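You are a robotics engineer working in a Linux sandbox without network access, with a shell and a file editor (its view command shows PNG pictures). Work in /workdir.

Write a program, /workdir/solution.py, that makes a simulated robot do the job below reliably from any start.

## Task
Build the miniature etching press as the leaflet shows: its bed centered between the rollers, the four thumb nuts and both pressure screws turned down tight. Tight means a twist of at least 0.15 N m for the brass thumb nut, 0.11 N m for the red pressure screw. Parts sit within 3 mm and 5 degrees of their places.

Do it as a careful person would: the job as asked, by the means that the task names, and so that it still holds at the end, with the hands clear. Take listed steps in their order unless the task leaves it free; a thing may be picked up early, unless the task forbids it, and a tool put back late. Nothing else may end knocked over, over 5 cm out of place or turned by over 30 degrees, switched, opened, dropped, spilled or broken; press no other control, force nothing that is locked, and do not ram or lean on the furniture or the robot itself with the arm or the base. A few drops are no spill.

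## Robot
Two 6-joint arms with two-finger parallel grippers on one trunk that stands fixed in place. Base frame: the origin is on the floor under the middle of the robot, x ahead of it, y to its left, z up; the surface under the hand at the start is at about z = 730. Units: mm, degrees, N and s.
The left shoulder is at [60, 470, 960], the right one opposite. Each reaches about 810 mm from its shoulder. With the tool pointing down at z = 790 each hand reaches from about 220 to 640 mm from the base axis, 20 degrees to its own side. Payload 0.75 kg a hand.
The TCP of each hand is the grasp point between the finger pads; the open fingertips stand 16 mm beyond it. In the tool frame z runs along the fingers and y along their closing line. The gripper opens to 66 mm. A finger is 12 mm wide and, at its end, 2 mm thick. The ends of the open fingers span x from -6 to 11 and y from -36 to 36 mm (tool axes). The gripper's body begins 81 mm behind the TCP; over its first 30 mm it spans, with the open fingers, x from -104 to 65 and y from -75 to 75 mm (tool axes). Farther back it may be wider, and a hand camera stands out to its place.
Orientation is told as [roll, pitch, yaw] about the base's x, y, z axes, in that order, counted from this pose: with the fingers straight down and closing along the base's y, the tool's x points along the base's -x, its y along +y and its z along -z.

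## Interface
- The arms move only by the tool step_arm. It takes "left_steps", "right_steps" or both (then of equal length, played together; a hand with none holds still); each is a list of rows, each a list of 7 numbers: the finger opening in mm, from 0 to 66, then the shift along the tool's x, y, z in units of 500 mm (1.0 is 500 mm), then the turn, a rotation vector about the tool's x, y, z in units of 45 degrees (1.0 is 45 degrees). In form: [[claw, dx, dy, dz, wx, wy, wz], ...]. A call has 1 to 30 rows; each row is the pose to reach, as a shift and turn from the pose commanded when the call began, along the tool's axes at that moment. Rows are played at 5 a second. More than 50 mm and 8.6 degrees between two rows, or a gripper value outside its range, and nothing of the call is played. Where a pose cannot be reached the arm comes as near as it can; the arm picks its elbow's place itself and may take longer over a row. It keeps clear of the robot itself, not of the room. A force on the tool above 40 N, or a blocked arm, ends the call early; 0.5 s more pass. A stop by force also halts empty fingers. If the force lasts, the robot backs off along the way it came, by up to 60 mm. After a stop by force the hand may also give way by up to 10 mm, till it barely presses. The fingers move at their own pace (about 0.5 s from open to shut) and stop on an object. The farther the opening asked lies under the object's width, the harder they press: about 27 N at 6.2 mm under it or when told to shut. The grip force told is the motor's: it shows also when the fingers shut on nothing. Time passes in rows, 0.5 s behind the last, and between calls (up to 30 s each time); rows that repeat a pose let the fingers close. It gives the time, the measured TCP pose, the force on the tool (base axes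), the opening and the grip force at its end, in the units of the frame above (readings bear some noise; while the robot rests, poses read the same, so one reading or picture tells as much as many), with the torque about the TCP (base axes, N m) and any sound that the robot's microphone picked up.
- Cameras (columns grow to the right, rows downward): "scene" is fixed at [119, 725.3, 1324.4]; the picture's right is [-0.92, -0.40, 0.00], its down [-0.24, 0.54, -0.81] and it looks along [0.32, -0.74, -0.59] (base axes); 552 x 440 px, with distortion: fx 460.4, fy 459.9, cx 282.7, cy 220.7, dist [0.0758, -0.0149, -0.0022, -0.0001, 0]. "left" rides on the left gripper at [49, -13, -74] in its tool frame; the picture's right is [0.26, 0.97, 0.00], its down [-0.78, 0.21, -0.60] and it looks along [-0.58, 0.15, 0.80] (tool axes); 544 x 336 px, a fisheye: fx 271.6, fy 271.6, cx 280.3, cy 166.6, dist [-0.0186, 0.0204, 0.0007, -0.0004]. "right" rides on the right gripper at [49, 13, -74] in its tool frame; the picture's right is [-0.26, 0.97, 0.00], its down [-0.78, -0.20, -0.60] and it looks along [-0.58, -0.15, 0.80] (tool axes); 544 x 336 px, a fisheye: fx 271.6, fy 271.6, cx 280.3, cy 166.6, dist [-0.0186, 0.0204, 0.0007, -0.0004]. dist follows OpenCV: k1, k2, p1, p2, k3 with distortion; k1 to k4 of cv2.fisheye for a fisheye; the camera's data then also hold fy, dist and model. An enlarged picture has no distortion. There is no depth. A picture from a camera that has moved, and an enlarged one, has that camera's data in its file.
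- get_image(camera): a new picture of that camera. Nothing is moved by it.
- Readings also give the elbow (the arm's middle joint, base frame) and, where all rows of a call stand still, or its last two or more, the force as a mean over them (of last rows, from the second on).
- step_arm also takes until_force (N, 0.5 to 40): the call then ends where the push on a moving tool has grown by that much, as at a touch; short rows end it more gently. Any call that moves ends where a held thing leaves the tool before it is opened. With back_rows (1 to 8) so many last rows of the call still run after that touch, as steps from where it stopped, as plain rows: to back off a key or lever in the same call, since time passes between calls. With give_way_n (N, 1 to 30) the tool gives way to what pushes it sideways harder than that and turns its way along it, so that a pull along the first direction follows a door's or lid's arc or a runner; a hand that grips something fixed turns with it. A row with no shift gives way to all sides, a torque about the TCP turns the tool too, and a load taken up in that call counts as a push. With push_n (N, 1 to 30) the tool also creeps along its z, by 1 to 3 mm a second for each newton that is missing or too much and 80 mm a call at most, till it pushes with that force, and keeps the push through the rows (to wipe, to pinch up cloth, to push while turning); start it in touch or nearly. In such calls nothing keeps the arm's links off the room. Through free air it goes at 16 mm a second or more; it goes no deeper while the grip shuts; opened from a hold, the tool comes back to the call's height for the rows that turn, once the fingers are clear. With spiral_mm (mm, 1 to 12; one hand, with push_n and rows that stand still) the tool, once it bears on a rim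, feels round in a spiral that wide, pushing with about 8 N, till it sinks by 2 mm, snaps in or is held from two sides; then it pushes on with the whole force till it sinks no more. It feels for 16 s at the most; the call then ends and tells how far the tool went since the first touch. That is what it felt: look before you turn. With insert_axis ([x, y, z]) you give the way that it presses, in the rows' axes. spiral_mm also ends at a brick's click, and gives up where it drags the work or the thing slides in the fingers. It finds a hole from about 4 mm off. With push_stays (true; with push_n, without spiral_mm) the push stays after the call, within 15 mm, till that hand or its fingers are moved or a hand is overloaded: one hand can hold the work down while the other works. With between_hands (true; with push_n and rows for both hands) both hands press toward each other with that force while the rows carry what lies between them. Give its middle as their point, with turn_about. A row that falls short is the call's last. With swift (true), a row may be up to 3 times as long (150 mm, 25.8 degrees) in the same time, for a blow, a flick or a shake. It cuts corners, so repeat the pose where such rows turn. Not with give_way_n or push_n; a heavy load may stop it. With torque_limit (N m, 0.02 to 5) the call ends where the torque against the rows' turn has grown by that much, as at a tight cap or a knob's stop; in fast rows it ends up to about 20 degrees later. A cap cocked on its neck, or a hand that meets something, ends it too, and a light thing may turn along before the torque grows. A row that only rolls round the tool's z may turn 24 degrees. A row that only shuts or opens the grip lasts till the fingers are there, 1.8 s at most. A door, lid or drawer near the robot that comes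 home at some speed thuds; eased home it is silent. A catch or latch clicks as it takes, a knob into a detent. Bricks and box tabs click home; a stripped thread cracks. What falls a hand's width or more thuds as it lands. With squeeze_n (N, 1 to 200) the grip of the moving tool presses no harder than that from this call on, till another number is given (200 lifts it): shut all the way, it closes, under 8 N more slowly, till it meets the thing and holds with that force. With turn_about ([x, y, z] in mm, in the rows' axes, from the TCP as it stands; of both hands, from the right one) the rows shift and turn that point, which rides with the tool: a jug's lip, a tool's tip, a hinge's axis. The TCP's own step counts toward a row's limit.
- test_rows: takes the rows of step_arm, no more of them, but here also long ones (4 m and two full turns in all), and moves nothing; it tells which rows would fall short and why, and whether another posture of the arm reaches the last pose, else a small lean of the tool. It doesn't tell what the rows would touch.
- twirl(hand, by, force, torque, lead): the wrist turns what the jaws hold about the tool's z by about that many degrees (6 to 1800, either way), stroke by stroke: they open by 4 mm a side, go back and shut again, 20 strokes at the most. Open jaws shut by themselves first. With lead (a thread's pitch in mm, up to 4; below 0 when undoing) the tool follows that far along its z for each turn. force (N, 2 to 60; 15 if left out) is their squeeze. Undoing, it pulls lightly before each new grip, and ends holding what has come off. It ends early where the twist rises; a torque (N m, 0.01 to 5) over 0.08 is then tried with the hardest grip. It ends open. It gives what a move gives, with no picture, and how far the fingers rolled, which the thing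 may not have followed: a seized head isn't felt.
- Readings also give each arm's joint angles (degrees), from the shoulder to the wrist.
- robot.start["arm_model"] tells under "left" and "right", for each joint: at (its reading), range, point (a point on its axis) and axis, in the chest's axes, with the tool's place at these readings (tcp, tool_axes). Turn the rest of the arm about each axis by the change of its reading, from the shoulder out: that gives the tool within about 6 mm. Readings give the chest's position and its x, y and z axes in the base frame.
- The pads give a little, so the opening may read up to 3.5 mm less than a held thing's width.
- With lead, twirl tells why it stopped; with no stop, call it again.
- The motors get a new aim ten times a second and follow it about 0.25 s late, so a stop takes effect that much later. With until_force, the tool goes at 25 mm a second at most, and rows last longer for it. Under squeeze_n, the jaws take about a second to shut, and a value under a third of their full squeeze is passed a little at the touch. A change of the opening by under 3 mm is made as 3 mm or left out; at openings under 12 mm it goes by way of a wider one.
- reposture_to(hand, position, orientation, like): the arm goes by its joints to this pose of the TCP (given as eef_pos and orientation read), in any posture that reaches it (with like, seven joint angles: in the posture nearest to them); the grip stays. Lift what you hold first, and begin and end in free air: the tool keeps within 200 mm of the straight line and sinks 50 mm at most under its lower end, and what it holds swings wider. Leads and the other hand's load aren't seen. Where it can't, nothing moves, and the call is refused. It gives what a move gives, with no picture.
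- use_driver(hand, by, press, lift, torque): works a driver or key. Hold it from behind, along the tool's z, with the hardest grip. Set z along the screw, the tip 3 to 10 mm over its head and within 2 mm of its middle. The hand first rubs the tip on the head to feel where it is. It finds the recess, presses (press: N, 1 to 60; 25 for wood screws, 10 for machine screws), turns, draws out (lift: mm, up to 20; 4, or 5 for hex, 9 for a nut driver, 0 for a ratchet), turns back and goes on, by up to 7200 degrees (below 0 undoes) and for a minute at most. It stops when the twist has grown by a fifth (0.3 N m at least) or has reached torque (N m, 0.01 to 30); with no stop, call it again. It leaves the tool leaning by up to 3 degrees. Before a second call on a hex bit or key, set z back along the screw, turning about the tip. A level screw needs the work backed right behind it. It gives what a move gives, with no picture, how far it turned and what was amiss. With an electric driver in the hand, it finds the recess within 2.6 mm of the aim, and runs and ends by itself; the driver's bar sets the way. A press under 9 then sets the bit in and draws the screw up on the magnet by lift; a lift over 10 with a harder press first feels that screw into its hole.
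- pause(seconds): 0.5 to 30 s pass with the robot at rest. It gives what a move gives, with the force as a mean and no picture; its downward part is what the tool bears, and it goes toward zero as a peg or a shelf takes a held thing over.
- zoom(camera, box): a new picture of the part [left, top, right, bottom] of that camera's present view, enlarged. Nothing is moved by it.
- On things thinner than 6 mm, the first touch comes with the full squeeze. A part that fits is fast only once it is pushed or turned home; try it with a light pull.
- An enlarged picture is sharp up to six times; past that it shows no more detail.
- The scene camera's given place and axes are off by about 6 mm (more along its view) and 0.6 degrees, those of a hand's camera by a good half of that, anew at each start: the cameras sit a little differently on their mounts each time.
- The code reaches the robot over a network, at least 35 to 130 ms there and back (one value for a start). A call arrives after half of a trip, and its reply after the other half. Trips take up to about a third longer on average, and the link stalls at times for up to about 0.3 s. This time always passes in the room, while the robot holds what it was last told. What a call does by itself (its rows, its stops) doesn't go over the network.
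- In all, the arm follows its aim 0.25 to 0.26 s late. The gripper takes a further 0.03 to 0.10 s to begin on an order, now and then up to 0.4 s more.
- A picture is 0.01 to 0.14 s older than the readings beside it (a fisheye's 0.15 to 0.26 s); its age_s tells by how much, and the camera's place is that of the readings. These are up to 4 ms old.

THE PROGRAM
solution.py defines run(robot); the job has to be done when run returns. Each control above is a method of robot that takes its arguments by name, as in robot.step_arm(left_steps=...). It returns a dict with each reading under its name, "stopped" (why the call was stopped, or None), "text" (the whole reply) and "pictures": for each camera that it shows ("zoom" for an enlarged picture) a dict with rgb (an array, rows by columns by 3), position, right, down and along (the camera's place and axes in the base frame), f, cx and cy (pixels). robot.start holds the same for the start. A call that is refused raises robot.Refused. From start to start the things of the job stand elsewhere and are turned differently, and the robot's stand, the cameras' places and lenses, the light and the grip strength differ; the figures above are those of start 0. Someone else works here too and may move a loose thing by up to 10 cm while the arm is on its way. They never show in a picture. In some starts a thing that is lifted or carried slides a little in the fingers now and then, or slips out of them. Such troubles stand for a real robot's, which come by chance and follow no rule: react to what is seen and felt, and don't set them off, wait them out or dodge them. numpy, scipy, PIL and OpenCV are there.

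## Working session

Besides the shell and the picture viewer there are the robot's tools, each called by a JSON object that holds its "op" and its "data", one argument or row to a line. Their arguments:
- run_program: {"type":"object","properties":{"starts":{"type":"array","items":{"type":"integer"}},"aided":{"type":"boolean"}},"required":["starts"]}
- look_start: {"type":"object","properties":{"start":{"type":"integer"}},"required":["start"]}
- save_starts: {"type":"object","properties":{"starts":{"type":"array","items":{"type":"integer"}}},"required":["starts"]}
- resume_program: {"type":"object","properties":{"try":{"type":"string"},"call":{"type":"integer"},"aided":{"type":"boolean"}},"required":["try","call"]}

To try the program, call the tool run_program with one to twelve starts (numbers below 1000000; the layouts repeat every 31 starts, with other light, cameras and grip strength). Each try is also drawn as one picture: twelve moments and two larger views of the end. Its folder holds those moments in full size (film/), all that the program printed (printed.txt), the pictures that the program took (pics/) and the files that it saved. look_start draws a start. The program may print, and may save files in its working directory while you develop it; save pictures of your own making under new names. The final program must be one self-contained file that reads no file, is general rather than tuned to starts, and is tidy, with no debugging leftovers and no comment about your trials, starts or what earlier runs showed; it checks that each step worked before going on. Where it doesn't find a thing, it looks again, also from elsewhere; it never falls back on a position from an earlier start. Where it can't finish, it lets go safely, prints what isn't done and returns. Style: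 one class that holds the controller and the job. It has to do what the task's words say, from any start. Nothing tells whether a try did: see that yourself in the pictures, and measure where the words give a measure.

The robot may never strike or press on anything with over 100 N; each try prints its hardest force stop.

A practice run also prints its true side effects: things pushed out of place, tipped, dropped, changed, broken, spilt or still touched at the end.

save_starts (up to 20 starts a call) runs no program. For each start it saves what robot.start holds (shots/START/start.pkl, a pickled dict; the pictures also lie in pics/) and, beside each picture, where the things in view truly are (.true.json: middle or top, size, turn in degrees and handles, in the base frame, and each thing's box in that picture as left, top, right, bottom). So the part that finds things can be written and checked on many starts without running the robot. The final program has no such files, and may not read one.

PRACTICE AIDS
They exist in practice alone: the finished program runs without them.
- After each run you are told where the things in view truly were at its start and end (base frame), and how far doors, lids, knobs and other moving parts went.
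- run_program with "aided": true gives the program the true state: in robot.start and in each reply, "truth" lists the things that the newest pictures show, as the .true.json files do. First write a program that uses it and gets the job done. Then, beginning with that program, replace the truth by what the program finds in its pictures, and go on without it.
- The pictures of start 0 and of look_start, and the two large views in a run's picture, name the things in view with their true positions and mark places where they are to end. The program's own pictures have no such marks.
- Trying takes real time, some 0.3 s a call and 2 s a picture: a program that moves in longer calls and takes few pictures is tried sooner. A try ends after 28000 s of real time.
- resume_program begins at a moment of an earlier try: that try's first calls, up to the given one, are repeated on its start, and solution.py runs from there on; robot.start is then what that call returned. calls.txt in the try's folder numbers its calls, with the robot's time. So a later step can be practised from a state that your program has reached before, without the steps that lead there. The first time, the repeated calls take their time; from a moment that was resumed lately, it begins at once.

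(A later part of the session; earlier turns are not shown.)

```bash
cd /workdir; cat src/a_geo.py src/b_shape.py
```

```text
"""Builds the miniature etching press with two soft arms, guided by the hand cameras.

Poses are 4x4 matrices in mm; angles are in degrees.
"""
import re
from functools import lru_cache
from itertools import combinations, product
from types import SimpleNamespace as Record

import cv2
import numpy as np
from scipy.optimize import least_squares
from scipy.spatial import ConvexHull
from scipy.spatial.transform import Rotation

TABLE = 730.


# ---------------------------------------------------------------- poses

def rot(axis, degrees):
    c, s = np.cos(np.radians(degrees)), np.sin(np.radians(degrees))
    i, j = {'x': (1, 2), 'y': (2, 0), 'z': (0, 1)}[axis]
    pose = np.eye(4)
    pose[i, i], pose[i, j], pose[j, i], pose[j, j] = c, -s, s, c
    return pose


def shift(x=0., y=0., z=0.):
    pose = np.eye(4)
    pose[:3, 3] = x, y, z
    return pose


def twist(v):
    """The pose for a shift and a rotation vector."""
    pose = shift(*v[:3])
    pose[:3, :3] = Rotation.from_rotvec(np.array(v[3:], float), degrees=True).as_matrix()
    return pose


def untwist(pose):
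    return np.r_[pose[:3, 3], Rotation.from_matrix(pose[:3, :3]).as_rotvec(degrees=True)]


def inv(pose):
    back = np.eye(4)
    back[:3, :3] = pose[:3, :3].T
    back[:3, 3] = -pose[:3, :3].T @ pose[:3, 3]
    return back


def apply(pose, points):
    return np.asarray(points, float) @ pose[:3, :3].T + pose[:3, 3]


def unit(v):
    v = np.asarray(v, float)
    return v / (np.linalg.norm(v, axis=-1, keepdims=True) + 1e-12)


def norm(v):
    return float(np.linalg.norm(v))


def wrap(angle, period=360.):
    return (angle + period / 2) % period - period / 2


def angle(a, b):
    return float(np.degrees(np.arccos(np.clip(unit(a) @ unit(b), -1, 1))))


def heading(v):
    return float(np.degrees(np.arctan2(v[1], v[0])))


def placed(pose, position):
    """The same orientation at another position."""
    return shift(*(np.asarray(position, float) - pose[:3, 3])) @ pose


def aligned(pose, own, way):
    """The pose, turned about its origin as little as it takes to point its vector `own` along `way`."""
    now = pose[:3, :3] @ own
    return placed(twist([0, 0, 0, *unit(np.cross(now, way)) * angle(now, way)]) @ pose, pose[:3, 3])


def blend(a, b, share):
    return a @ twist(untwist(inv(a) @ b) * share)


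UP = np.array([0., 0., 1.])
DOWN = rot('y', 180)
NUDGES = [twist(.01 * row) for row in np.eye(6)]


# ---------------------------------------------------------------- the arms' links

UPPER_ARM, FOREARM, HAND = np.array([60., 0., 300.]), 300., 199.8
JOINT_LOW, JOINT_HIGH = np.array([-170, -95, 24, -165, 14, -168.]), np.array([170, 66, 170, 165, 120, 168.])


def shoulder(side):
    return np.array([60., 470. * side, 960.])


def forward(side, q):
    return (shift(*shoulder(side)) @ rot('z', -side * q[0]) @ rot('y', q[1]) @ shift(*UPPER_ARM) @ rot('y', q[2])
            @ shift(z=FOREARM) @ rot('z', -side * q[3]) @ rot('y', q[4]) @ rot('z', -side * q[5]) @ shift(z=HAND))


def wrist(side, pose):
    """The wrist as seen from the shoulder."""
    return pose[:3, 3] - HAND * pose[:3, 2] - shoulder(side)


def inverse(side, pose):
    w, upper = wrist(side, pose), norm(UPPER_ARM)
    crook = np.arctan2(UPPER_ARM[0], UPPER_ARM[2])
    bend = np.arccos(np.clip((w @ w - upper ** 2 - FOREARM ** 2) / (2 * upper * FOREARM), -1, 1))
    lean = np.arctan2(np.hypot(w[0], w[1]), w[2]) - np.arctan2(FOREARM * np.sin(bend), upper + FOREARM * np.cos(bend))
    rest = (rot('z', heading(w)) @ rot('y', np.degrees(lean + bend))).T @ pose
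    return np.array([-side * heading(w), np.degrees(lean - crook), np.degrees(bend + crook), -side * heading(rest[:2, 2]),
                     angle(rest[:3, 2], UP), -side * heading([-rest[2, 0], rest[2, 1]])])


def joint_way(side, start, goal):
    return [forward(side, q) for q in np.linspace(inverse(side, start), inverse(side, goal), 13)]


# ---------------------------------------------------------------- shapes made of convex pieces

def piece(corners=None, lines=(), rings=(), rods=()):
    hulls = [] if corners is None else [np.asarray(corners, float)]
    return Record(hulls=hulls, solids=[np.unique(ConvexHull(h).equations.round(5), axis=0) for h in hulls],
                  lines=list(lines), rings=list(rings), rods=list(rods))


def join(*pieces):
    shape = Record(**{key: sum((getattr(p, key) for p in pieces), []) for key in ('hulls', 'solids', 'lines', 'rings', 'rods')})
    shape.corners, shape.samples = np.concatenate(shape.hulls), {}
    shape.radius = np.linalg.norm(shape.corners, axis=1).max()
    return shape


def loft(a, b):
    """The solid between two outlines with matching corners."""
    a, b = np.array(a, float), np.array(b, float)
    return piece(np.r_[a, b], [line for i in range(len(a)) for line in ((a[i], a[i - 1]), (b[i], b[i - 1]), (a[i], b[i]))])


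def prism(outline, y0, y1):
    return loft(*([(x, y, z) for x, z in outline] for y in (y0, y1)))


def block(x0, x1, y0, y1, z0, z1):
    return prism([(x0, z0), (x1, z0), (x1, z1), (x0, z1)], y0, y1)


def circle(centre, axis, radius):
    u = unit(np.cross(axis, [1, .1, .2])) * radius
    return np.array(centre, float), u, np.cross(unit(axis), u)


def ring(centre, radius):
    return piece(rings=[circle(centre, UP, radius)])


def rod(a, b, radius, rims=(0, 1)):
    a, b = np.array(a, float), np.array(b, float)
    _, u, v = circle(a, b - a, radius)
    t = np.arange(16)[:, None] * np.pi / 8
    rim = np.cos(t) * u + np.sin(t) * v
    return piece(np.r_[a + rim, b + rim], rings=[((a, b)[i], u, v) for i in rims], rods=[(a, b, radius)])


def spaced(a, b, step):
    n = int(norm(b - a) / step + .5)
    return a + (b - a) * ((np.arange(n) + .75) / (n + .5))[:, None]


def edges(shape, step, eye=None):
    """Points on a shape's edges, and on the outlines of its rods as seen from eye, with their directions."""
    if step not in shape.samples:
        points = [spaced(a, b, step) for a, b in shape.lines]
        ways = [np.tile(unit(b - a), (len(p), 1)) for p, (a, b) in zip(points, shape.lines)]
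        for centre, u, v in shape.rings:
            n = max(10, int(2 * np.pi * norm(u) / step))
            t = np.arange(n)[:, None] * 2 * np.pi / n
            points.append(centre + np.cos(t) * u + np.sin(t) * v)
            ways.append(unit(np.cos(t) * v - np.sin(t) * u))
        shape.samples[step] = np.concatenate(points), np.concatenate(ways)
    points, ways = ([part] for part in shape.samples[step])
    for a, b, radius in shape.rods if eye is not None else ():
        axis, spine = unit(b - a), spaced(a, b, step)
        out = eye - a - axis * ((eye - a) @ axis)
        c = min(radius / (norm(out) + 1e-9), 1.)
        for s in (-1, 1):
            points.append(spine + radius * (c * unit(out) + s * np.sqrt(1 - c * c) * np.cross(axis, unit(out))))
            ways.append(np.tile(axis, (len(spine), 1)))
    return np.concatenate(points), np.concatenate(ways)


def hides(shape, points, eye, grow):
    """Which of the points the shape, grown by so much, hides from eye (all in its own axes)."""
    hidden = np.zeros(len(points), bool)
    for planes in shape.solids:
        near = points @ planes[:, :3].T + planes[:, 3] - grow
        slope = planes[:, :3] @ eye + planes[:, 3] - grow - near
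        cut = -near / np.where(np.abs(slope) < 1e-9, 1e-9, slope)
        hidden |= np.where(slope < 0, cut, 0).max(1) < np.where(slope >= 0, cut, 1).min(1)
    return hidden


def gap(a, pose_a, b, pose_b, enough=25.):
    """About how much room there is between two shapes; below zero they overlap."""
    room = enough
    for first, second, into in ((a, b, inv(pose_b) @ pose_a), (b, a, inv(pose_a) @ pose_b)):
        points = apply(into, np.r_[first.corners, edges(first, 4.)[0]])
        points = points[((points > second.corners.min(0) - room) & (points < second.corners.max(0) + room)).all(1)]
        for planes in second.solids if len(points) else ():
            room = min(room, (points @ planes[:, :3].T + planes[:, 3]).max(1).min())
    return room


CRADLE = 25.


def frame_shape():
    pieces = [block(-85, 85, -60, 60, 0, 9.5)]
    for y in (-1, 1):
        pieces.append(block(-10.6, 10.6, y * 36.2, y * 48, 9.5, 17.9))
        for x in (-1, 1):
            pieces += [prism([(x * 10.6, 9.5), (x * 48, 9.5), (x * 40, 82.2), (x * 10.6, 82.2)], y * 36.2, y * 48),
                       rod((x * 30, y * 42, 82.2), (x * 30, y * 42, 103), 2.9, rims=(0,)), ring((x * 30, y * 42, 104), 2.2),
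                       block(x * 62.9, x * 73.6, y * 29.5, y * 35.7, 9.5, 47.2)]
    return join(*pieces, *(block(x * 62.2, x * 74, -29.5, 29.5, 9.5, 43.2) for x in (-1, 1)))


def bearing_shape(half, floor, throat, mouth, flare, up):
    """A flanged U whose mouth points along up * z; floor and flare are heights from its back."""
    back, top = -up * half, up * half
    pieces = []
    for y0, y1, x in ((-9.5, -6.5, 13.9), (6.5, 9.5, 13.9), (-6.5, 6.5, 10.)):
        pieces.append(block(-x, x, y0, y1, back, back + up * floor))
        pieces += [prism([(s * throat, back + up * floor), (s * x, back + up * floor), (s * x, top), (s * mouth, top),
                          (s * throat, back + up * flare)], y0, y1) for s in (-1, 1)]
    return join(*pieces)


def bridge_shape():
    return join(block(-42, 42, -8, 8, -5, 4.9), rod((0, 0, 4.9), (0, 0, 8.1), 6.8), ring((0, 0, 8.1), 2.75),
                ring((0, 0, 8.1), 4.05), *(ring((x, 0, z), 3.43) for x in (-30, 30) for z in (-5, 4.9)))


def nut_shape():
    return join(rod((0, 0, -7), (0, 0, -2), 5.25, rims=(0,)), rod((0, 0, -2), (0, 0, 6.2), 10.),
                ring((0, 0, 7), 9.2), ring((0, 0, 7), 4.12), ring((0, 0, 6.2), 3.3))


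def screw_shape():
    return join(rod((0, 0, -22), (0, 0, -6), 3., rims=(0,)), rod((0, 0, -6), (0, 0, 12), 6., rims=(0,)),
                rod((0, 0, 12), (0, 0, 21.1), 13.), ring((0, 0, 22), 12.13))


def roller_shape(wheel, x=0., z=0.):
    rods = [(-31, 31, 13., (0, 1)), (31, 53.7, 4.95, (1,)), (-31, -62 if wheel else -53.7, 4.95, (1,))] + [(-62, -73.8, 21.2, (0, 1))] * wheel
    return join(*(rod((x, start, z), (x, end, z), radius, rims) for start, end, radius, rims in rods))


def finger_point(x, up, side, opening, outer):
    return np.array([x, side * (opening / 2 + (min(1.6 + .44 * up, 16 + .12 * up) if outer else .05 + .095 * up)), 16 - up])


def finger_outline(up, back, front, side, opening):
    return [finger_point(x, up, side, opening, outer) for x, outer in ((back, 0), (front, 0), (front, 1), (back, 1))]


def tip_shape(opening):
    """The tapering ends of both fingers, in the tool's axes."""
    pieces = []
    for side in (-1, 1):
        a, b = (finger_outline(up, -1.5 - .344 * up, 8.4 + .2 * up, side, opening) for up in (0, 42))
        window = [(finger_point(2.35, 18, side, opening, 0), finger_point(x, 42, side, opening, 0)) for x in (7.25, -6.05)]
        pieces.append(piece(a + b, [*zip(a, b), *window, (a[0], a[1]), (a[1], a[2])]))
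    return join(*pieces)


@lru_cache(None)
def finger_shape(opening):
    levels = (42, -16, 17), (49, -18, 19), (56, -20, 26.5), (66, -23, 28.5), (80, -24, 17), (97, -22, 20)
    return join(tip_shape(opening), *(loft(finger_outline(*low, side, opening), finger_outline(*high, side, opening))
                                      for side in (-1, 1) for low, high in zip(levels, levels[1:])))


@lru_cache(None)
def hand_shape(opening):
    """Fingers, their rail, the wrist, the camera and the housing opposite it."""
    return join(finger_shape(opening), block(-22, 22, -75, 75, -108, -81), block(-28, 28, -32, 32, -200, -108),
                block(40, 65, -23, 23, -94, -68), block(-104, -28, -28, 28, -155, -105))


@lru_cache(None)
def rest_shape(*cradles):
    """The rollers' rest, with a roller in each of the cradles that are given by their x."""
    return join(block(-62, 62, -58, 58, 0, 6), *(block(-55, 55, y - 3, y + 3, 6, 20) for y in (-43, 43)),
                *(block(x - 3.9, x + 3.9, y - 3, y + 3, 20, 26.6) for x in (-43.6, -24.4, 24.4, 43.6) for y in (-43, 43)),
                *(roller_shape(x < 0, x, CRADLE) for x in cradles))


def screw_block_shape():
    return join(block(-50, 50, -18, 18, 0, 22), *(ring((x, 0, 22), 3.6) for x in (-26, 26)))


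def grasps(point, width, turn=0, tilts=(0,), cost=0., lead=3.4, deep=0., skews=(0,), roll=0):
    """Tool poses in a thing's axes with the fingertips at a point, closing along its y axis turned by `turn`.

    Fingers that come askew turn the thing square as they shut.
    """
    tools = [shift(*point) @ rot('z', turn) @ rot('x', roll) @ rot('y', tilt) @ DOWN @ rot('z', flip) @ shift(-lead, 0, deep - 16)
             for tilt in tilts for flip in (0, 180)]
    return [Record(tool=rot('z', skew) @ tool, grip=inv(tool), width=width, cost=cost + abs(skew) / 3) for tool in tools for skew in skews]


def lying(height, axis='x', degrees=0.):
    return shift(z=height) @ rot(axis, degrees)


ALL_ROUND, HALF_TURN = range(0, 360, 10), [np.eye(4), rot('z', 180)]
SPINS, ROLLS = [rot('z', a) for a in range(0, 360, 15)], [rot('y', a) for a in ALL_ROUND]
ROLLER_TILTS, SKEWS = (0, -10, 10, -20, 20), (0, -10, 10, -20, 20)

# The sorts of things. area: of its patch of colour in mm^2; middle: of that patch; alike: turns that leave it the same;
# rests: the ways it can lie, the usual one first; grasps: for putting it in place; handles: only for moving it about;
# pinch: how far under its width the fingers shut to spin it; tight: the twist that it needs in N m.
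FRAME = Record(name='frame', shape=frame_shape(), colour='blue', tint=.6, merit=.6, count=1, area=(9000, 60000), middle=(0, 0, 30),
               alike=HALF_TURN, rests=[lying(0)], grasps=[], handles=[])
LOWER = Record(name='lower bearing', shape=bearing_shape(8.9, 6.6, 5.4, 7.6, 13.8, 1), colour='brass', tint=.5, merit=.6, count=2,
               area=(150, 1500), middle=(0, 0, 0), alike=HALF_TURN,
               rests=[lying(9), lying(9.5, 'x', 90), lying(14, 'y', 90), lying(9, 'x', 180)],
               grasps=grasps((0, 0, -5.5), 19, 0, (0, -10, 10)),
               handles=grasps((0, 0, -5), 19, 0, ALL_ROUND, skews=SKEWS) + grasps((0, 7, 0), 27.8, 90, ALL_ROUND, 1, skews=SKEWS))
UPPER = Record(name='upper bearing', shape=bearing_shape(10.9, 9.4, 5.55, 8.65, 16, -1), colour='grey', tint=.3, merit=.6, count=2,
               area=(200, 1700), middle=(0, 0, 0), alike=HALF_TURN,
               rests=[lying(11), lying(9.5, 'x', 90), lying(14, 'y', 90), lying(11, 'x', 180)],
               grasps=grasps((0, 0, 5), 19, 0, (0, -10, 10)),
               handles=grasps((0, 0, 5), 19, 0, ALL_ROUND, skews=SKEWS) + grasps((0, 7, 0), 27.8, 90, ALL_ROUND, 1, skews=SKEWS))
BRIDGE = Record(name='bridge', shape=bridge_shape(), colour='blue', tint=.6, merit=.6, count=2, area=(350, 2800), middle=(0, 0, 0),
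                alike=HALF_TURN, rests=[lying(5), lying(8, 'x', 90), lying(8, 'x', 180)],
                grasps=grasps((0, 0, -1.5), 16, 0, (0, -10, 10)),
                handles=grasps((0, 0, 0), 16, 0, ALL_ROUND, skews=SKEWS) + grasps((20, 0, 0), 16, 0, ALL_ROUND, .5))
NUT = Record(name='thumb nut', shape=nut_shape(), colour='brass', tint=.6, merit=.45, count=4, area=(40, 800), middle=(0, 0, 0), alike=SPINS,
             rests=[lying(7), lying(9.7, 'x', 90), lying(7, 'x', 180)],
             grasps=grasps((0, 0, -1), 19.6, lead=1)[:1], handles=grasps((0, 0, 2), 19.4, 0, ALL_ROUND, deep=3), pinch=5.5, tight=.15)
SCREW = Record(name='pressure screw', shape=screw_shape(), colour='red', tint=.5, merit=.45, count=2, area=(150, 1200), middle=(0, 0, 17),
               alike=SPINS, rests=[lying(28), lying(7.5, 'x', 73), lying(22, 'x', 180)],
               grasps=grasps((0, 0, 13), 25.6, lead=1)[:1], pinch=4.3, tight=.11,
               handles=grasps((0, 0, 16.5), 25.4, 0, ALL_ROUND, deep=4.5) + grasps((0, 0, 18.5), 25.4, 0, ALL_ROUND, 3, deep=4)
               + grasps((0, -7, 17), 10, cost=10, roll=90))
WHEEL = Record(name='handwheel roller', shape=roller_shape(True), colour='red', tint=0., merit=.55, count=1, area=(300, 2200),
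               middle=(0, -68, 0), alike=ROLLS, rests=[lying(15.6, 'x', -4.9)],
               grasps=grasps((0, -4, -4), 26, 90, ROLLER_TILTS), handles=[], cradle=-34)
ROLLER = Record(name='plain roller', shape=roller_shape(False), colour='grey', tint=0., merit=.6, count=1, area=(500, 3500),
                middle=(0, 0, 0), alike=ROLLS + [rot('z', 180) @ roll for roll in ROLLS], rests=[lying(13)],
                grasps=grasps((0, 0, -4), 26, 90, ROLLER_TILTS), handles=[], cradle=34)
BED = Record(name='bed', shape=join(block(-95, 95, -29, 29, -4, 4)), colour='orange', tint=.6, merit=.55, count=1, area=(5000, 16000),
             middle=(0, 0, 0), alike=HALF_TURN, rests=[lying(4)],
             grasps=grasps((53, 0, -1), 58, 0, (10, 20)) + grasps((85, 0, -1), 58, 0, (0, -10, 10, 20), 3),
             handles=[grasp for x in (0, 30, 55, 85) for grasp in grasps((x, 0, -1), 58, 0, range(-40, 41, 10), x * x / 2000)])
REST = Record(name='roller rest', shape=rest_shape(), colour='wood', tint=.4, merit=.5, count=1, area=(2500, 20000), middle=(0, 0, 0),
              alike=HALF_TURN, rests=HALF_TURN, grasps=[], handles=[])
BLOCK = Record(name='screw block', shape=screw_block_shape(), colour='wood', tint=.5, merit=.55, count=1, area=(900, 7000),
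               middle=(0, 0, 15), alike=HALF_TURN, rests=[lying(0)], grasps=[], handles=[])
KINDS = FRAME, BED, BRIDGE, LOWER, UPPER, NUT, SCREW, WHEEL, ROLLER, BLOCK, REST


def seats(kind, places, height, entry, drop=0., slack=(2.4, 2.4, 2.4)):
    """Places in the frame's axes. A part first meets the frame at the height `entry`, is lowered till `drop` above its
    place, and counts as seated when seen within `slack` of it."""
    return [Record(kind=kind, pose=shift(x, y, height), entry=entry - height, drop=drop, slack=slack) for x, y in places]


MIDDLE, SIDES, STUDS = [(0, 0)], [(0, -42), (0, 42)], [(30, 42), (-30, 42), (30, -42), (-30, -42)]
LAID = (seats(LOWER, SIDES, 26.9, 91.2) + seats(WHEEL, MIDDLE, 29.6, 49) + seats(BED, MIDDLE, 47.2, 51.3, slack=(1.8, 2.4, 2.4))
        + seats(ROLLER, MIDDLE, 64.2, 66, 1, (3, 1.5, 7)) + seats(UPPER, SIDES, 67.6, 93.2, 12) + seats(BRIDGE, SIDES, 87.2, 109))
BED_SEAT, ROLLER_SEAT, FIRST_UPPER = LAID[3:6]
ROLLER_TOP = TABLE + 77.2
SCREWED = seats(NUT, STUDS, 99.1, 111, 7, (3, 3, 4)) + seats(SCREW, SIDES, 101, 117.2, 6.5, (3, 3, 5.3))
HOLES = seats(SCREW, [(-26, 0), (26, 0)], 28, 44, 1)
PRESSES = grasps((0, 0, 10.9), 0, 0, (0, -10, 10)) + grasps((0, 0, 10.9), 0, 90, (0, -10, 10))
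PLATFORM = join(block(-100, 185, -700, 700, 600, 843))


def a_thing(kind, pose, host=None):
    """A thing on the table, or one that rides on a host and has its pose given in the host's axes."""
    return Record(kind=kind, shape=kind.shape, pose=host.pose @ pose if host else pose, host=host, seat=pose if host else None, done=False)


def home_side(kind):
    """The side whose arm usually handles that kind."""
    return 1 if kind in (LOWER, UPPER, BRIDGE, BED) else -1


def nearest_alike(kind, pose, other):
    """Of the poses that put a thing just where `pose` does, the one turned most like `other`."""
    if kind.alike is SPINS:
        return aligned(placed(other, pose[:3, 3]), UP, pose[:3, 2])
    if kind in (WHEEL, ROLLER):
        way = pose[:3, 1] * (np.sign(pose[:3, 1] @ other[:3, 1]) if kind is ROLLER else 1)
        return aligned(placed(other, pose[:3, 3]), [0, 1, 0], way)
    return max((pose @ turn for turn in kind.alike), key=lambda p: np.trace(p[:3, :3].T @ other[:3, :3]))


def difference(kind, pose, other):
    """How far apart two poses of a thing are, in mm and degrees."""
    way = untwist(inv(nearest_alike(kind, pose, other)) @ other)
    return norm(way[:3]), norm(way[3:])


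def is_home(pose, seat):
    """Whether a part with this pose in the frame's axes is in its place; the plain roller has to be so at both ends."""
    off = np.abs((pose - seat.pose)[:3, 3])
    if seat.kind is ROLLER:
        off[0] += 42 * abs(pose[0, 1])
    return np.linalg.norm(off / seat.slack, 4) < 1 and difference(seat.kind, pose, seat.pose)[1] < 3.5
```

```bash
cd /workdir; cat src/c_vis.py src/d_core.py
```

```text
# ---------------------------------------------------------------- pictures (points are in the camera's axes)

def make_view(picture):
    told = shift(*picture['position'])
    told[:3, :3] = Rotation.from_matrix(np.array([picture[k] for k in ('right', 'down', 'along')]).T).as_matrix()
    rgb = np.ascontiguousarray(picture['rgb'])
    r, g, b = np.moveaxis(np.log(cv2.GaussianBlur(rgb.astype(np.float32), (0, 0), .8) + 14), 2, 0)
    return Record(rgb=rgb, told=told, size=np.array(rgb.shape[1::-1]), tone=np.dstack([(r + g + b) / 3, 1.2 * (r - g), .9 * (b - g)]),
                  f=np.array([picture['f'], picture.get('fy', picture['f'])]), centre=np.array([picture['cx'], picture['cy']]),
                  fisheye=np.r_[picture['dist'][::-1], 1] if picture.get('model') == 'fisheye' else None, responses={})


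def project(view, points):
    p = np.atleast_2d(points)
    if view.fisheye is None:
        return p[:, :2] / np.maximum(p[:, 2:], 1.) * view.f + view.centre
    r = np.hypot(p[:, 0], p[:, 1]) + 1e-9
    t = np.arctan2(r, p[:, 2])
    return p[:, :2] * (t * np.polyval(view.fisheye, t * t) / r)[:, None] * view.f + view.centre


def rays(view, pixels):
    xy = (np.atleast_2d(pixels) - view.centre) / view.f
    if view.fisheye is None:
        return unit(np.c_[xy, np.ones(len(xy))])
    t = bent = np.linalg.norm(xy, axis=1, keepdims=True) + 1e-9
    for _ in range(5):
        t = bent / np.polyval(view.fisheye, t * t)
    return np.c_[xy / bent * np.sin(t), np.cos(t)]


def inside(view, pixels, margin=3):
    return ((pixels >= margin) & (pixels <= view.size - 1 - margin)).all(-1)


def visible(view, shape, pose, blockers, spacing=6.):
    """The edge points that the picture should show, their directions, and what share they are of the unhindered view."""
    eye = inv(pose)[:3, 3]
    step = float(2 ** (np.round(2 * np.log2(spacing * norm(pose[:3, 3]) / view.f[0])) / 2))
    points, ways = edges(shape, step, eye)
    facing = (np.abs((ways * unit(eye - points)).sum(1)) < .97) & ~hides(shape, points, eye, -.12)
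    seen = apply(pose, points)
    keep = facing & inside(view, project(view, seen)) & (seen[:, 2] > 15)
    for other, place, grow in blockers:
        back = inv(place)
        keep[keep] = ~hides(other, apply(back, seen[keep]), back[:3, 3], grow)
    return points[keep], ways[keep], keep.sum() / (facing.sum() + 1)


def normals_at(view, pose, points, ways):
    pixels = project(view, apply(pose, points))
    along = unit(project(view, apply(pose, points + .2 * ways)) - pixels)
    return pixels, np.c_[-along[:, 1], along[:, 0]]


def match(view, pixels, normals, reach):
    """For each edge point: how far along its normal the likeliest colour step lies, and how clear that step is."""
    offsets = np.arange(-np.ceil(reach) - 2, np.ceil(reach) + 2.1)
    profile = 0
    for side in (-1.5, 0, 1.5):
        at = (pixels[:, None] + normals[:, None] * offsets[:, None] + side * normals[:, None, ::-1] * [1, -1]).astype(np.float32)
        profile = profile + cv2.remap(view.tone, at[..., 0], at[..., 1], cv2.INTER_LINEAR, borderMode=cv2.BORDER_REPLICATE) / 3
    slope = np.linalg.norm(profile[:, 2:] - profile[:, :-2], axis=2) / 2
    left, mid, right = slope[:, :-2], slope[:, 1:-1], slope[:, 2:]
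    peak = (mid >= left) & (mid > right) & (mid > .012)
    offset = np.where(peak, offsets[2:-2] + .5 * (left - right) / np.minimum(left - 2 * mid + right, -1e-9), 0)
    trust = peak * np.minimum(mid / .07, 1) * (1 + np.minimum(mid, .3))
    best = np.argmax(trust / (1 + (offset / (.4 * reach)) ** 2), axis=1)
    return offset[np.arange(len(best)), best], trust[np.arange(len(best)), best]


def stiffness(slack, pose=np.eye(4)):
    """The weight of a prior, in the axes of a thing at pose, that is off by slack (shifts, then turns) in outer axes."""
    axes = np.kron(np.eye(2), pose[:3, :3])
    return axes.T @ np.diag(1 / np.array(slack, float) ** 2) @ axes


def fit(view, shape, pose, blockers, stiff, reaches, prior=None):
    """Refines a pose on the picture's edges, looking as many pixels to either side as reaches gives for each round."""
    prior, information = pose if prior is None else prior, stiff
    for turn, reach in enumerate(reaches):
        if turn % 2 == 0:
            points, ways, whole = visible(view, shape, pose, blockers)
        if len(points) < 12:
            return Record(pose=pose, score=0., points=points, whole=whole, information=information)
        pixels, normals = normals_at(view, pose, points, ways)
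        offset, trust = match(view, pixels, normals, reach)
        goal = (pixels * normals).sum(1) + offset
        for _ in range(3):
            place, *nudged = ((project(view, apply(pose @ n, points)) * normals).sum(1) for n in [np.eye(4), *NUDGES])
            jacobian = (np.array(nudged) - place).T / .01
            weight = .3 * trust / (1 + ((goal - place) / (.35 * reach)) ** 2) ** 2 * (2 / reach) ** 2
            information = jacobian.T @ (weight[:, None] * jacobian) + stiff
            pull = jacobian.T @ (weight * (goal - place)) - stiff @ untwist(inv(prior) @ pose)
            pose = pose @ twist(np.linalg.solve(information, pull))
    offset, trust = match(view, *normals_at(view, pose, points, ways), 3)
    score = float(np.mean(np.minimum(trust * 2, 1) * np.exp(-(offset / 2) ** 2)))
    return Record(pose=pose, score=score, points=points, whole=whole, information=information)


def polish(view, shape, found, blockers, stiff, enough=.8):
    """Tries to better a middling fit by starting anew from poses around it."""
    turn = min(160 / shape.radius, 8)
    for _ in range(3):
        if found.score > enough or not len(found.points):
            break
        centre = shift(*found.points.mean(0))
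        fits = [fit(view, shape, found.pose @ centre @ twist(sign * size * row) @ inv(centre), blockers, stiff, (*reaches, 5, 3, 2, 2))
                for row in np.diag([3, 3, 3, turn, turn, turn]) for sign in (-1, 1) for size, reaches in ((1, (12, 8)), (.6, ()))]
        best = max(fits, key=lambda other: other.score)
        if best.score < found.score + .02:
            break
        found = best
    return found


def responses(view, blur):
    """For eight edge directions: how near each pixel lies to such an edge."""
    if blur not in view.responses:
        gx, gy = (cv2.Sobel(view.tone, cv2.CV_32F, *d, scale=1 / 8) for d in ((1, 0), (0, 1)))
        xx, xy, yy = (gx * gx).sum(2), (gx * gy).sum(2), (gy * gy).sum(2)
        power = xx + yy + 1e-9
        strength = np.clip((np.sqrt(power) - .012) / .05, 0, 1)
        maps = []
        for k in range(8):
            c, s = np.cos(k * np.pi / 8), np.sin(k * np.pi / 8)
            layer = (strength * ((c * c * xx + 2 * c * s * xy + s * s * yy) / power) ** 6).astype(np.float32)
            maps.append(cv2.GaussianBlur(cv2.dilate(layer, np.ones((blur | 1,) * 2, np.uint8)), (0, 0), .6 * blur))
        view.responses[blur] = np.array(maps)
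    return view.responses[blur]


def search(view, shape, poses, blockers, radius, blur=5, keep=3):
    """The best of the poses, each shifted across the line of sight by up to radius pixels."""
    maps = np.pad(responses(view, blur), ((0, 0), (radius, radius), (radius, radius)))
    stride = max(1, blur * 3 // 4)
    grid = np.arange(-(radius // stride), radius // stride + 1) * stride
    found = []
    for pose in poses:
        points, ways, _ = visible(view, shape, pose, blockers, spacing=10.)
        if len(points) < 10:
            continue
        pixels, normals = normals_at(view, pose, points, ways)
        way = np.round(np.arctan2(normals[:, 1], normals[:, 0]) * 8 / np.pi).astype(int) % 8
        u, v = (np.round(pixels).astype(int) + radius).T
        score = maps[way[:, None, None], v[:, None, None] + grid[:, None], u[:, None, None] + grid].mean(0)
        dv, du = np.unravel_index(score.argmax(), score.shape)
        a, b = rays(view, [pixels.mean(0), pixels.mean(0) + [grid[du], grid[dv]]])
        found.append((score.max(), shift(*(b - a) * np.linalg.norm(apply(pose, points), axis=1).mean()) @ pose))
    return [pose for _, pose in sorted(found, key=lambda f: -f[0])[:keep]]


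def colours(view, table):
    """A mask for each colour of the job, told from the table's own colour in this camera."""
    red, blue = view.tone[..., 1] - table[0], view.tone[..., 2] - table[1]
    glare = (view.tone[..., 0] > 5.25) & (red > .06) & (red < .3) & (blue < 0)
    return {'table': (np.hypot(red, blue) < .065) & (view.tone[..., 0] > 3.9),
            'blue': (red < -.12) & (blue > .1),
            'brass': (blue < -.17) & (blue < -.85 * red) | glare,
            'wood': (red > .17) & (blue < -.3 * red) & (blue > -.85 * red) | glare,
            'orange': (red > .33) & (red < .85) & (blue > -.4 * red),
            'red': (red > .75) & (blue > -.3 * red),
            'grey': (np.hypot(red - .11, blue - .07) < .075) & (red + blue > .08)}


def share_on(mask, view, pose, points):
    """The share of a shape's points that fall on the mask."""
    u, v = np.clip(project(view, apply(pose, points)).round(), 0, view.size - 1).astype(int).T
    return mask[v, u].sum() / (len(points) + 1e-9)


def ground_points(view, camera, height=TABLE):
    """Where each pixel's ray meets the level at that height."""
    v, u = np.mgrid[:view.size[1], :view.size[0]]
    ways = rays(view, np.c_[u.ravel(), v.ravel()]) @ camera[:3, :3].T
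    points = camera[:3, 3] + ways * ((height - camera[2, 3]) / np.minimum(ways[:, 2:], -.05))
    return points.reshape(*u.shape, 3)


def silhouette(view, shape, pose):
    mask = np.zeros(view.size[::-1], np.uint8)
    for corners in shape.hulls:
        points = apply(pose, corners)
        if points[:, 2].min() > 5:
            cv2.fillConvexPoly(mask, cv2.convexHull(project(view, points).round().astype(np.int32)), 1)
    return mask > 0


def grown(mask, pixels):
    return cv2.dilate(mask.astype(np.uint8), cv2.getStructuringElement(cv2.MORPH_ELLIPSE, (2 * pixels + 1,) * 2)) > 0


# ---------------------------------------------------------------- the robot and the job

EYES = {'left': twist([48.8, -13.3, -73.8, -31.1, -24., 72.45]), 'right': twist([48.5, 11.7, -74.4, -25.6, -33.4, 100.8])}
DROOP = np.array([0, .5, .3, 0, .6, 0])
DROOP_LIMITS = (-1, -.3, -1, -2, -1.2, -2), (1, 1.6, 2, 2, 1.6, 2)
REACH, EASY = 594., 574.
CLEAR = TABLE + 150.
TOW_END = 312.
STROKE = 300.
CELL, MAP_CORNER, MAP_SIZE = 4., np.array([120., -600.]), (180, 300)


def cells_of(points):
    return ((points[..., :2] - MAP_CORNER) / CELL).astype(int)


class PressBuilder:
    """The controller for both arms, and the job."""

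    def __init__(self, robot):
        self.robot, self.reading = robot, robot.start
        self.left, self.right = self.arms = [
            Record(name=name, side=side, slots=slots, eye=EYES[name], opening=66., held=None, grip=None,
                   span=0., goal=None, droop=DROOP, command=None, lens=make_view(robot.start['pictures'][name]), table=None)
            for name, side, slots in (('left', 1, slice(0, 6)), ('right', -1, slice(6, 12)))]
        # What the joints' readings are off by, for both arms, then the frame's x, y and turn.
        self.belief = np.zeros(15)
        self.doubt = np.diag(np.r_[[2, 2, 2, 3.5, 3.5, 3.5] * 2, 50, 50, 20] ** 2)
        self.things, self.frame, self.middle, self.last_places = [], a_thing(FRAME, shift(z=TABLE)), None, {}
        self.bare = np.zeros(MAP_SIZE, bool)
        for arm in self.arms:
            arm.command = forward(arm.side, self.read_joints(arm) - DROOP)

    # ------------------------------------------------------------ readings and motion

    def call(self, control, **arguments):
        reply = getattr(self.robot, control)(**arguments)
        if 'left_eef_pos' in reply:
            for arm in self.arms:
                key = arm.name + '_joint angles'
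                moved = np.abs(np.subtract(reply[key], self.reading[key])).max()
                self.doubt[arm.slots, arm.slots] += np.eye(6) * min(.002 * moved, .1)
            self.reading = reply
        return reply

    def read_joints(self, arm):
        pose = shift(*self.reading[arm.name + '_eef_pos'])
        pose[:3, :3] = Rotation.from_euler('xyz', self.reading[arm.name + '_orientation'], degrees=True).as_matrix()
        return inverse(arm.side, pose @ DOWN)

    def tool(self, arm):
        """Where the tool truly is."""
        return forward(arm.side, self.read_joints(arm) + self.belief[arm.slots])

    def camera(self, arm):
        return self.tool(arm) @ arm.eye

    def width(self, arm):
        return self.reading[arm.name + '_gripper_width']

    def reaches(self, arm, pose, limit=REACH):
        joints = inverse(arm.side, pose) - self.belief[arm.slots]
        return norm(wrist(arm.side, pose)) < limit and (joints > JOINT_LOW).all() and (joints < JOINT_HIGH).all()

    def drawn_in(self, arm, pose):
        """The pose, moved level toward the shoulder as far as it takes to be in reach."""
        x, y, z = wrist(arm.side, pose)
        over = np.hypot(x, y) - np.sqrt((REACH + 2) ** 2 - z * z)
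        return shift(*unit([-x, -y]) * max(over, 0)) @ pose

    def aim(self, arm, pose, droop=None):
        """The command that brings the tool to this true pose."""
        return forward(arm.side, inverse(arm.side, pose) - self.belief[arm.slots] - (arm.droop if droop is None else droop))

    def learn_droop(self, arm, share=1.):
        """Learns how the joints lag behind their command; more than the limits would come from a touch."""
        lag = self.read_joints(arm) - inverse(arm.side, arm.command)
        arm.droop = np.clip(arm.droop + share * (lag - arm.droop), *DROOP_LIMITS)

    def follow(self, arm, command, reply):
        """Keeps track of the command; after a move that ended early the robot holds the pose that it has reached."""
        arm.command, shortfalls = command, re.findall(r'short by ([\d.]+) mm', reply['text'])
        if reply['stopped'] or shortfalls and float(shortfalls[-1]) > 8:
            arm.command, arm.droop = forward(arm.side, self.read_joints(arm) - DROOP), DROOP
        if reply['stopped'] or shortfalls:
            raise RuntimeError(reply['stopped'] or 'a pose was out of reach')

    def play(self, arm, commands, **options):
        """Sends one row for each command."""
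        for first in range(0, len(commands), 20):
            chunk = commands[first:first + 20]
            rows = [[float(arm.opening), *(untwist(inv(arm.command) @ c) / [500, 500, 500, 45, 45, 45]).tolist()] for c in chunk]
            self.follow(arm, chunk[-1], self.call('step_arm', **{arm.name + '_steps': rows}, **options))

    def glide(self, arm, poses, pace=12., rest=1, **options):
        """Moves along straight lines through true poses, by `pace` mm a row."""
        commands = [arm.command]
        for goal in (self.aim(arm, pose) for pose in poses):
            start = commands[-1]
            way = untwist(inv(start) @ goal)
            count = int(max(norm(way[:3]) / pace, norm(way[3:]) / 6)) + 1
            commands += [blend(start, goal, (k + 1) / count) for k in range(count)]
        self.play(arm, commands[1:] + commands[-1:] * rest, **options)

    def reposture(self, arm, pose):
        """Goes to a true pose by the joints; this also makes the commanded pose known again."""
        command = self.aim(arm, pose)
        try:
            reply = self.call('reposture_to', hand=arm.name, position=command[:3, 3].tolist(),
                              orientation=Rotation.from_matrix((command @ DOWN)[:3, :3]).as_euler('xyz', degrees=True).tolist(),
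                              like=np.insert(inverse(arm.side, command), 2, 0).tolist())
        except self.robot.Refused:
            self.glide(arm, joint_way(arm.side, self.tool(arm), pose)[1:], 30)
        else:
            self.follow(arm, command, reply)

    def lowest(self, arm, pose):
        points = np.r_[hand_shape(66).corners, apply(arm.grip, arm.held.kind.shape.corners) if arm.held else np.zeros((0, 3))]
        return apply(pose, points)[:, 2].min()

    def travel(self, arm, pose):
        other = self.right if arm is self.left else self.left
        if self.tool(other)[1, 3] * other.side < 380:
            self.park(other)
        self.swing(arm, pose)

    def swing(self, arm, pose, level=CLEAR):
        """Goes up, across and down to a pose."""
        arm.droop = DROOP
        ends = [self.tool(arm), pose]
        for extra in range(0, 100, 10):
            start, goal = (self.drawn_in(arm, shift(z=max(0, level + extra - self.lowest(arm, p))) @ p) for p in ends)
            if min(self.lowest(arm, p) for p in joint_way(arm.side, start, goal)) > level - 8:
                break
        if start[2, 3] > ends[0][2, 3] + 8:
            self.glide(arm, [self.drawn_in(arm, placed(ends[0], [*ends[0][:2, 3], start[2, 3]]))], 30, 0)
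        self.reposture(arm, goal)
        self.glide(arm, [pose], 25)

    def park(self, arm):
        self.swing(arm, shift(330, 450 * arm.side, TABLE + 230) @ DOWN)

    def set_opening(self, arm, opening, **options):
        arm.opening = opening
        self.play(arm, [arm.command], **options)

    def hop(self, arm, pose, rise=30., share=1.):
        """Comes down on a pose from above, always the same way, so that the joints' friction repeats and can be learnt."""
        out = unit([*wrist(arm.side, pose)[:2], 0])
        above = self.drawn_in(arm, shift(z=rise) @ pose)
        aside = shift(*(15 * UP + 8 * np.cross(UP, out) - 12 * out)) @ above
        if not self.is_free(arm, aside, self.width(arm), arm.held):
            aside = shift(z=15) @ above
        self.glide(arm, [above, self.drawn_in(arm, aside), above, pose], 8)
        self.learn_droop(arm, share)

    def sink(self, arm, depth, press=5.):
        """Goes straight down by depth, asking for at most `press` mm more; returns how far short it stays."""
        level, asked, short = self.tool(arm)[2, 3] - depth, 0., depth
        while short > .6 and asked < depth + press - .5 and asked - (depth - short) < press + 2:
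            step = min(max(short, 1.5), depth + press - asked, 15)
            count = int(step / 3) + 1
            self.play(arm, [shift(z=-step * (k + 1) / count) @ arm.command for k in range(count)])
            asked, short = asked + step, self.tool(arm)[2, 3] - level
        return short

    def rising_droop(self, arm):
        """By how much the joints lag behind their command while the hand goes up."""
        return np.array([0, norm(wrist(arm.side, self.tool(arm))) / 235, .95, 0, -.1, 0])

    def relax(self, arm):
        """Commands the pose that the hand has, so that it no longer strains against what it touches."""
        self.play(arm, [self.aim(arm, self.tool(arm), (DROOP + self.rising_droop(arm)) / 2)])

    def rise(self, arm, height):
        """Goes straight up; the first row takes up the joints' friction, which would else swing the fingers inward."""
        here, droop = self.tool(arm), self.rising_droop(arm)
        commands = [self.aim(arm, self.drawn_in(arm, shift(z=z) @ here), droop) for z in np.r_[0, 3, 7, np.arange(12, height, 10), height] if z <= height]
        self.play(arm, [blend(arm.command, commands[0], .5), *commands])
```

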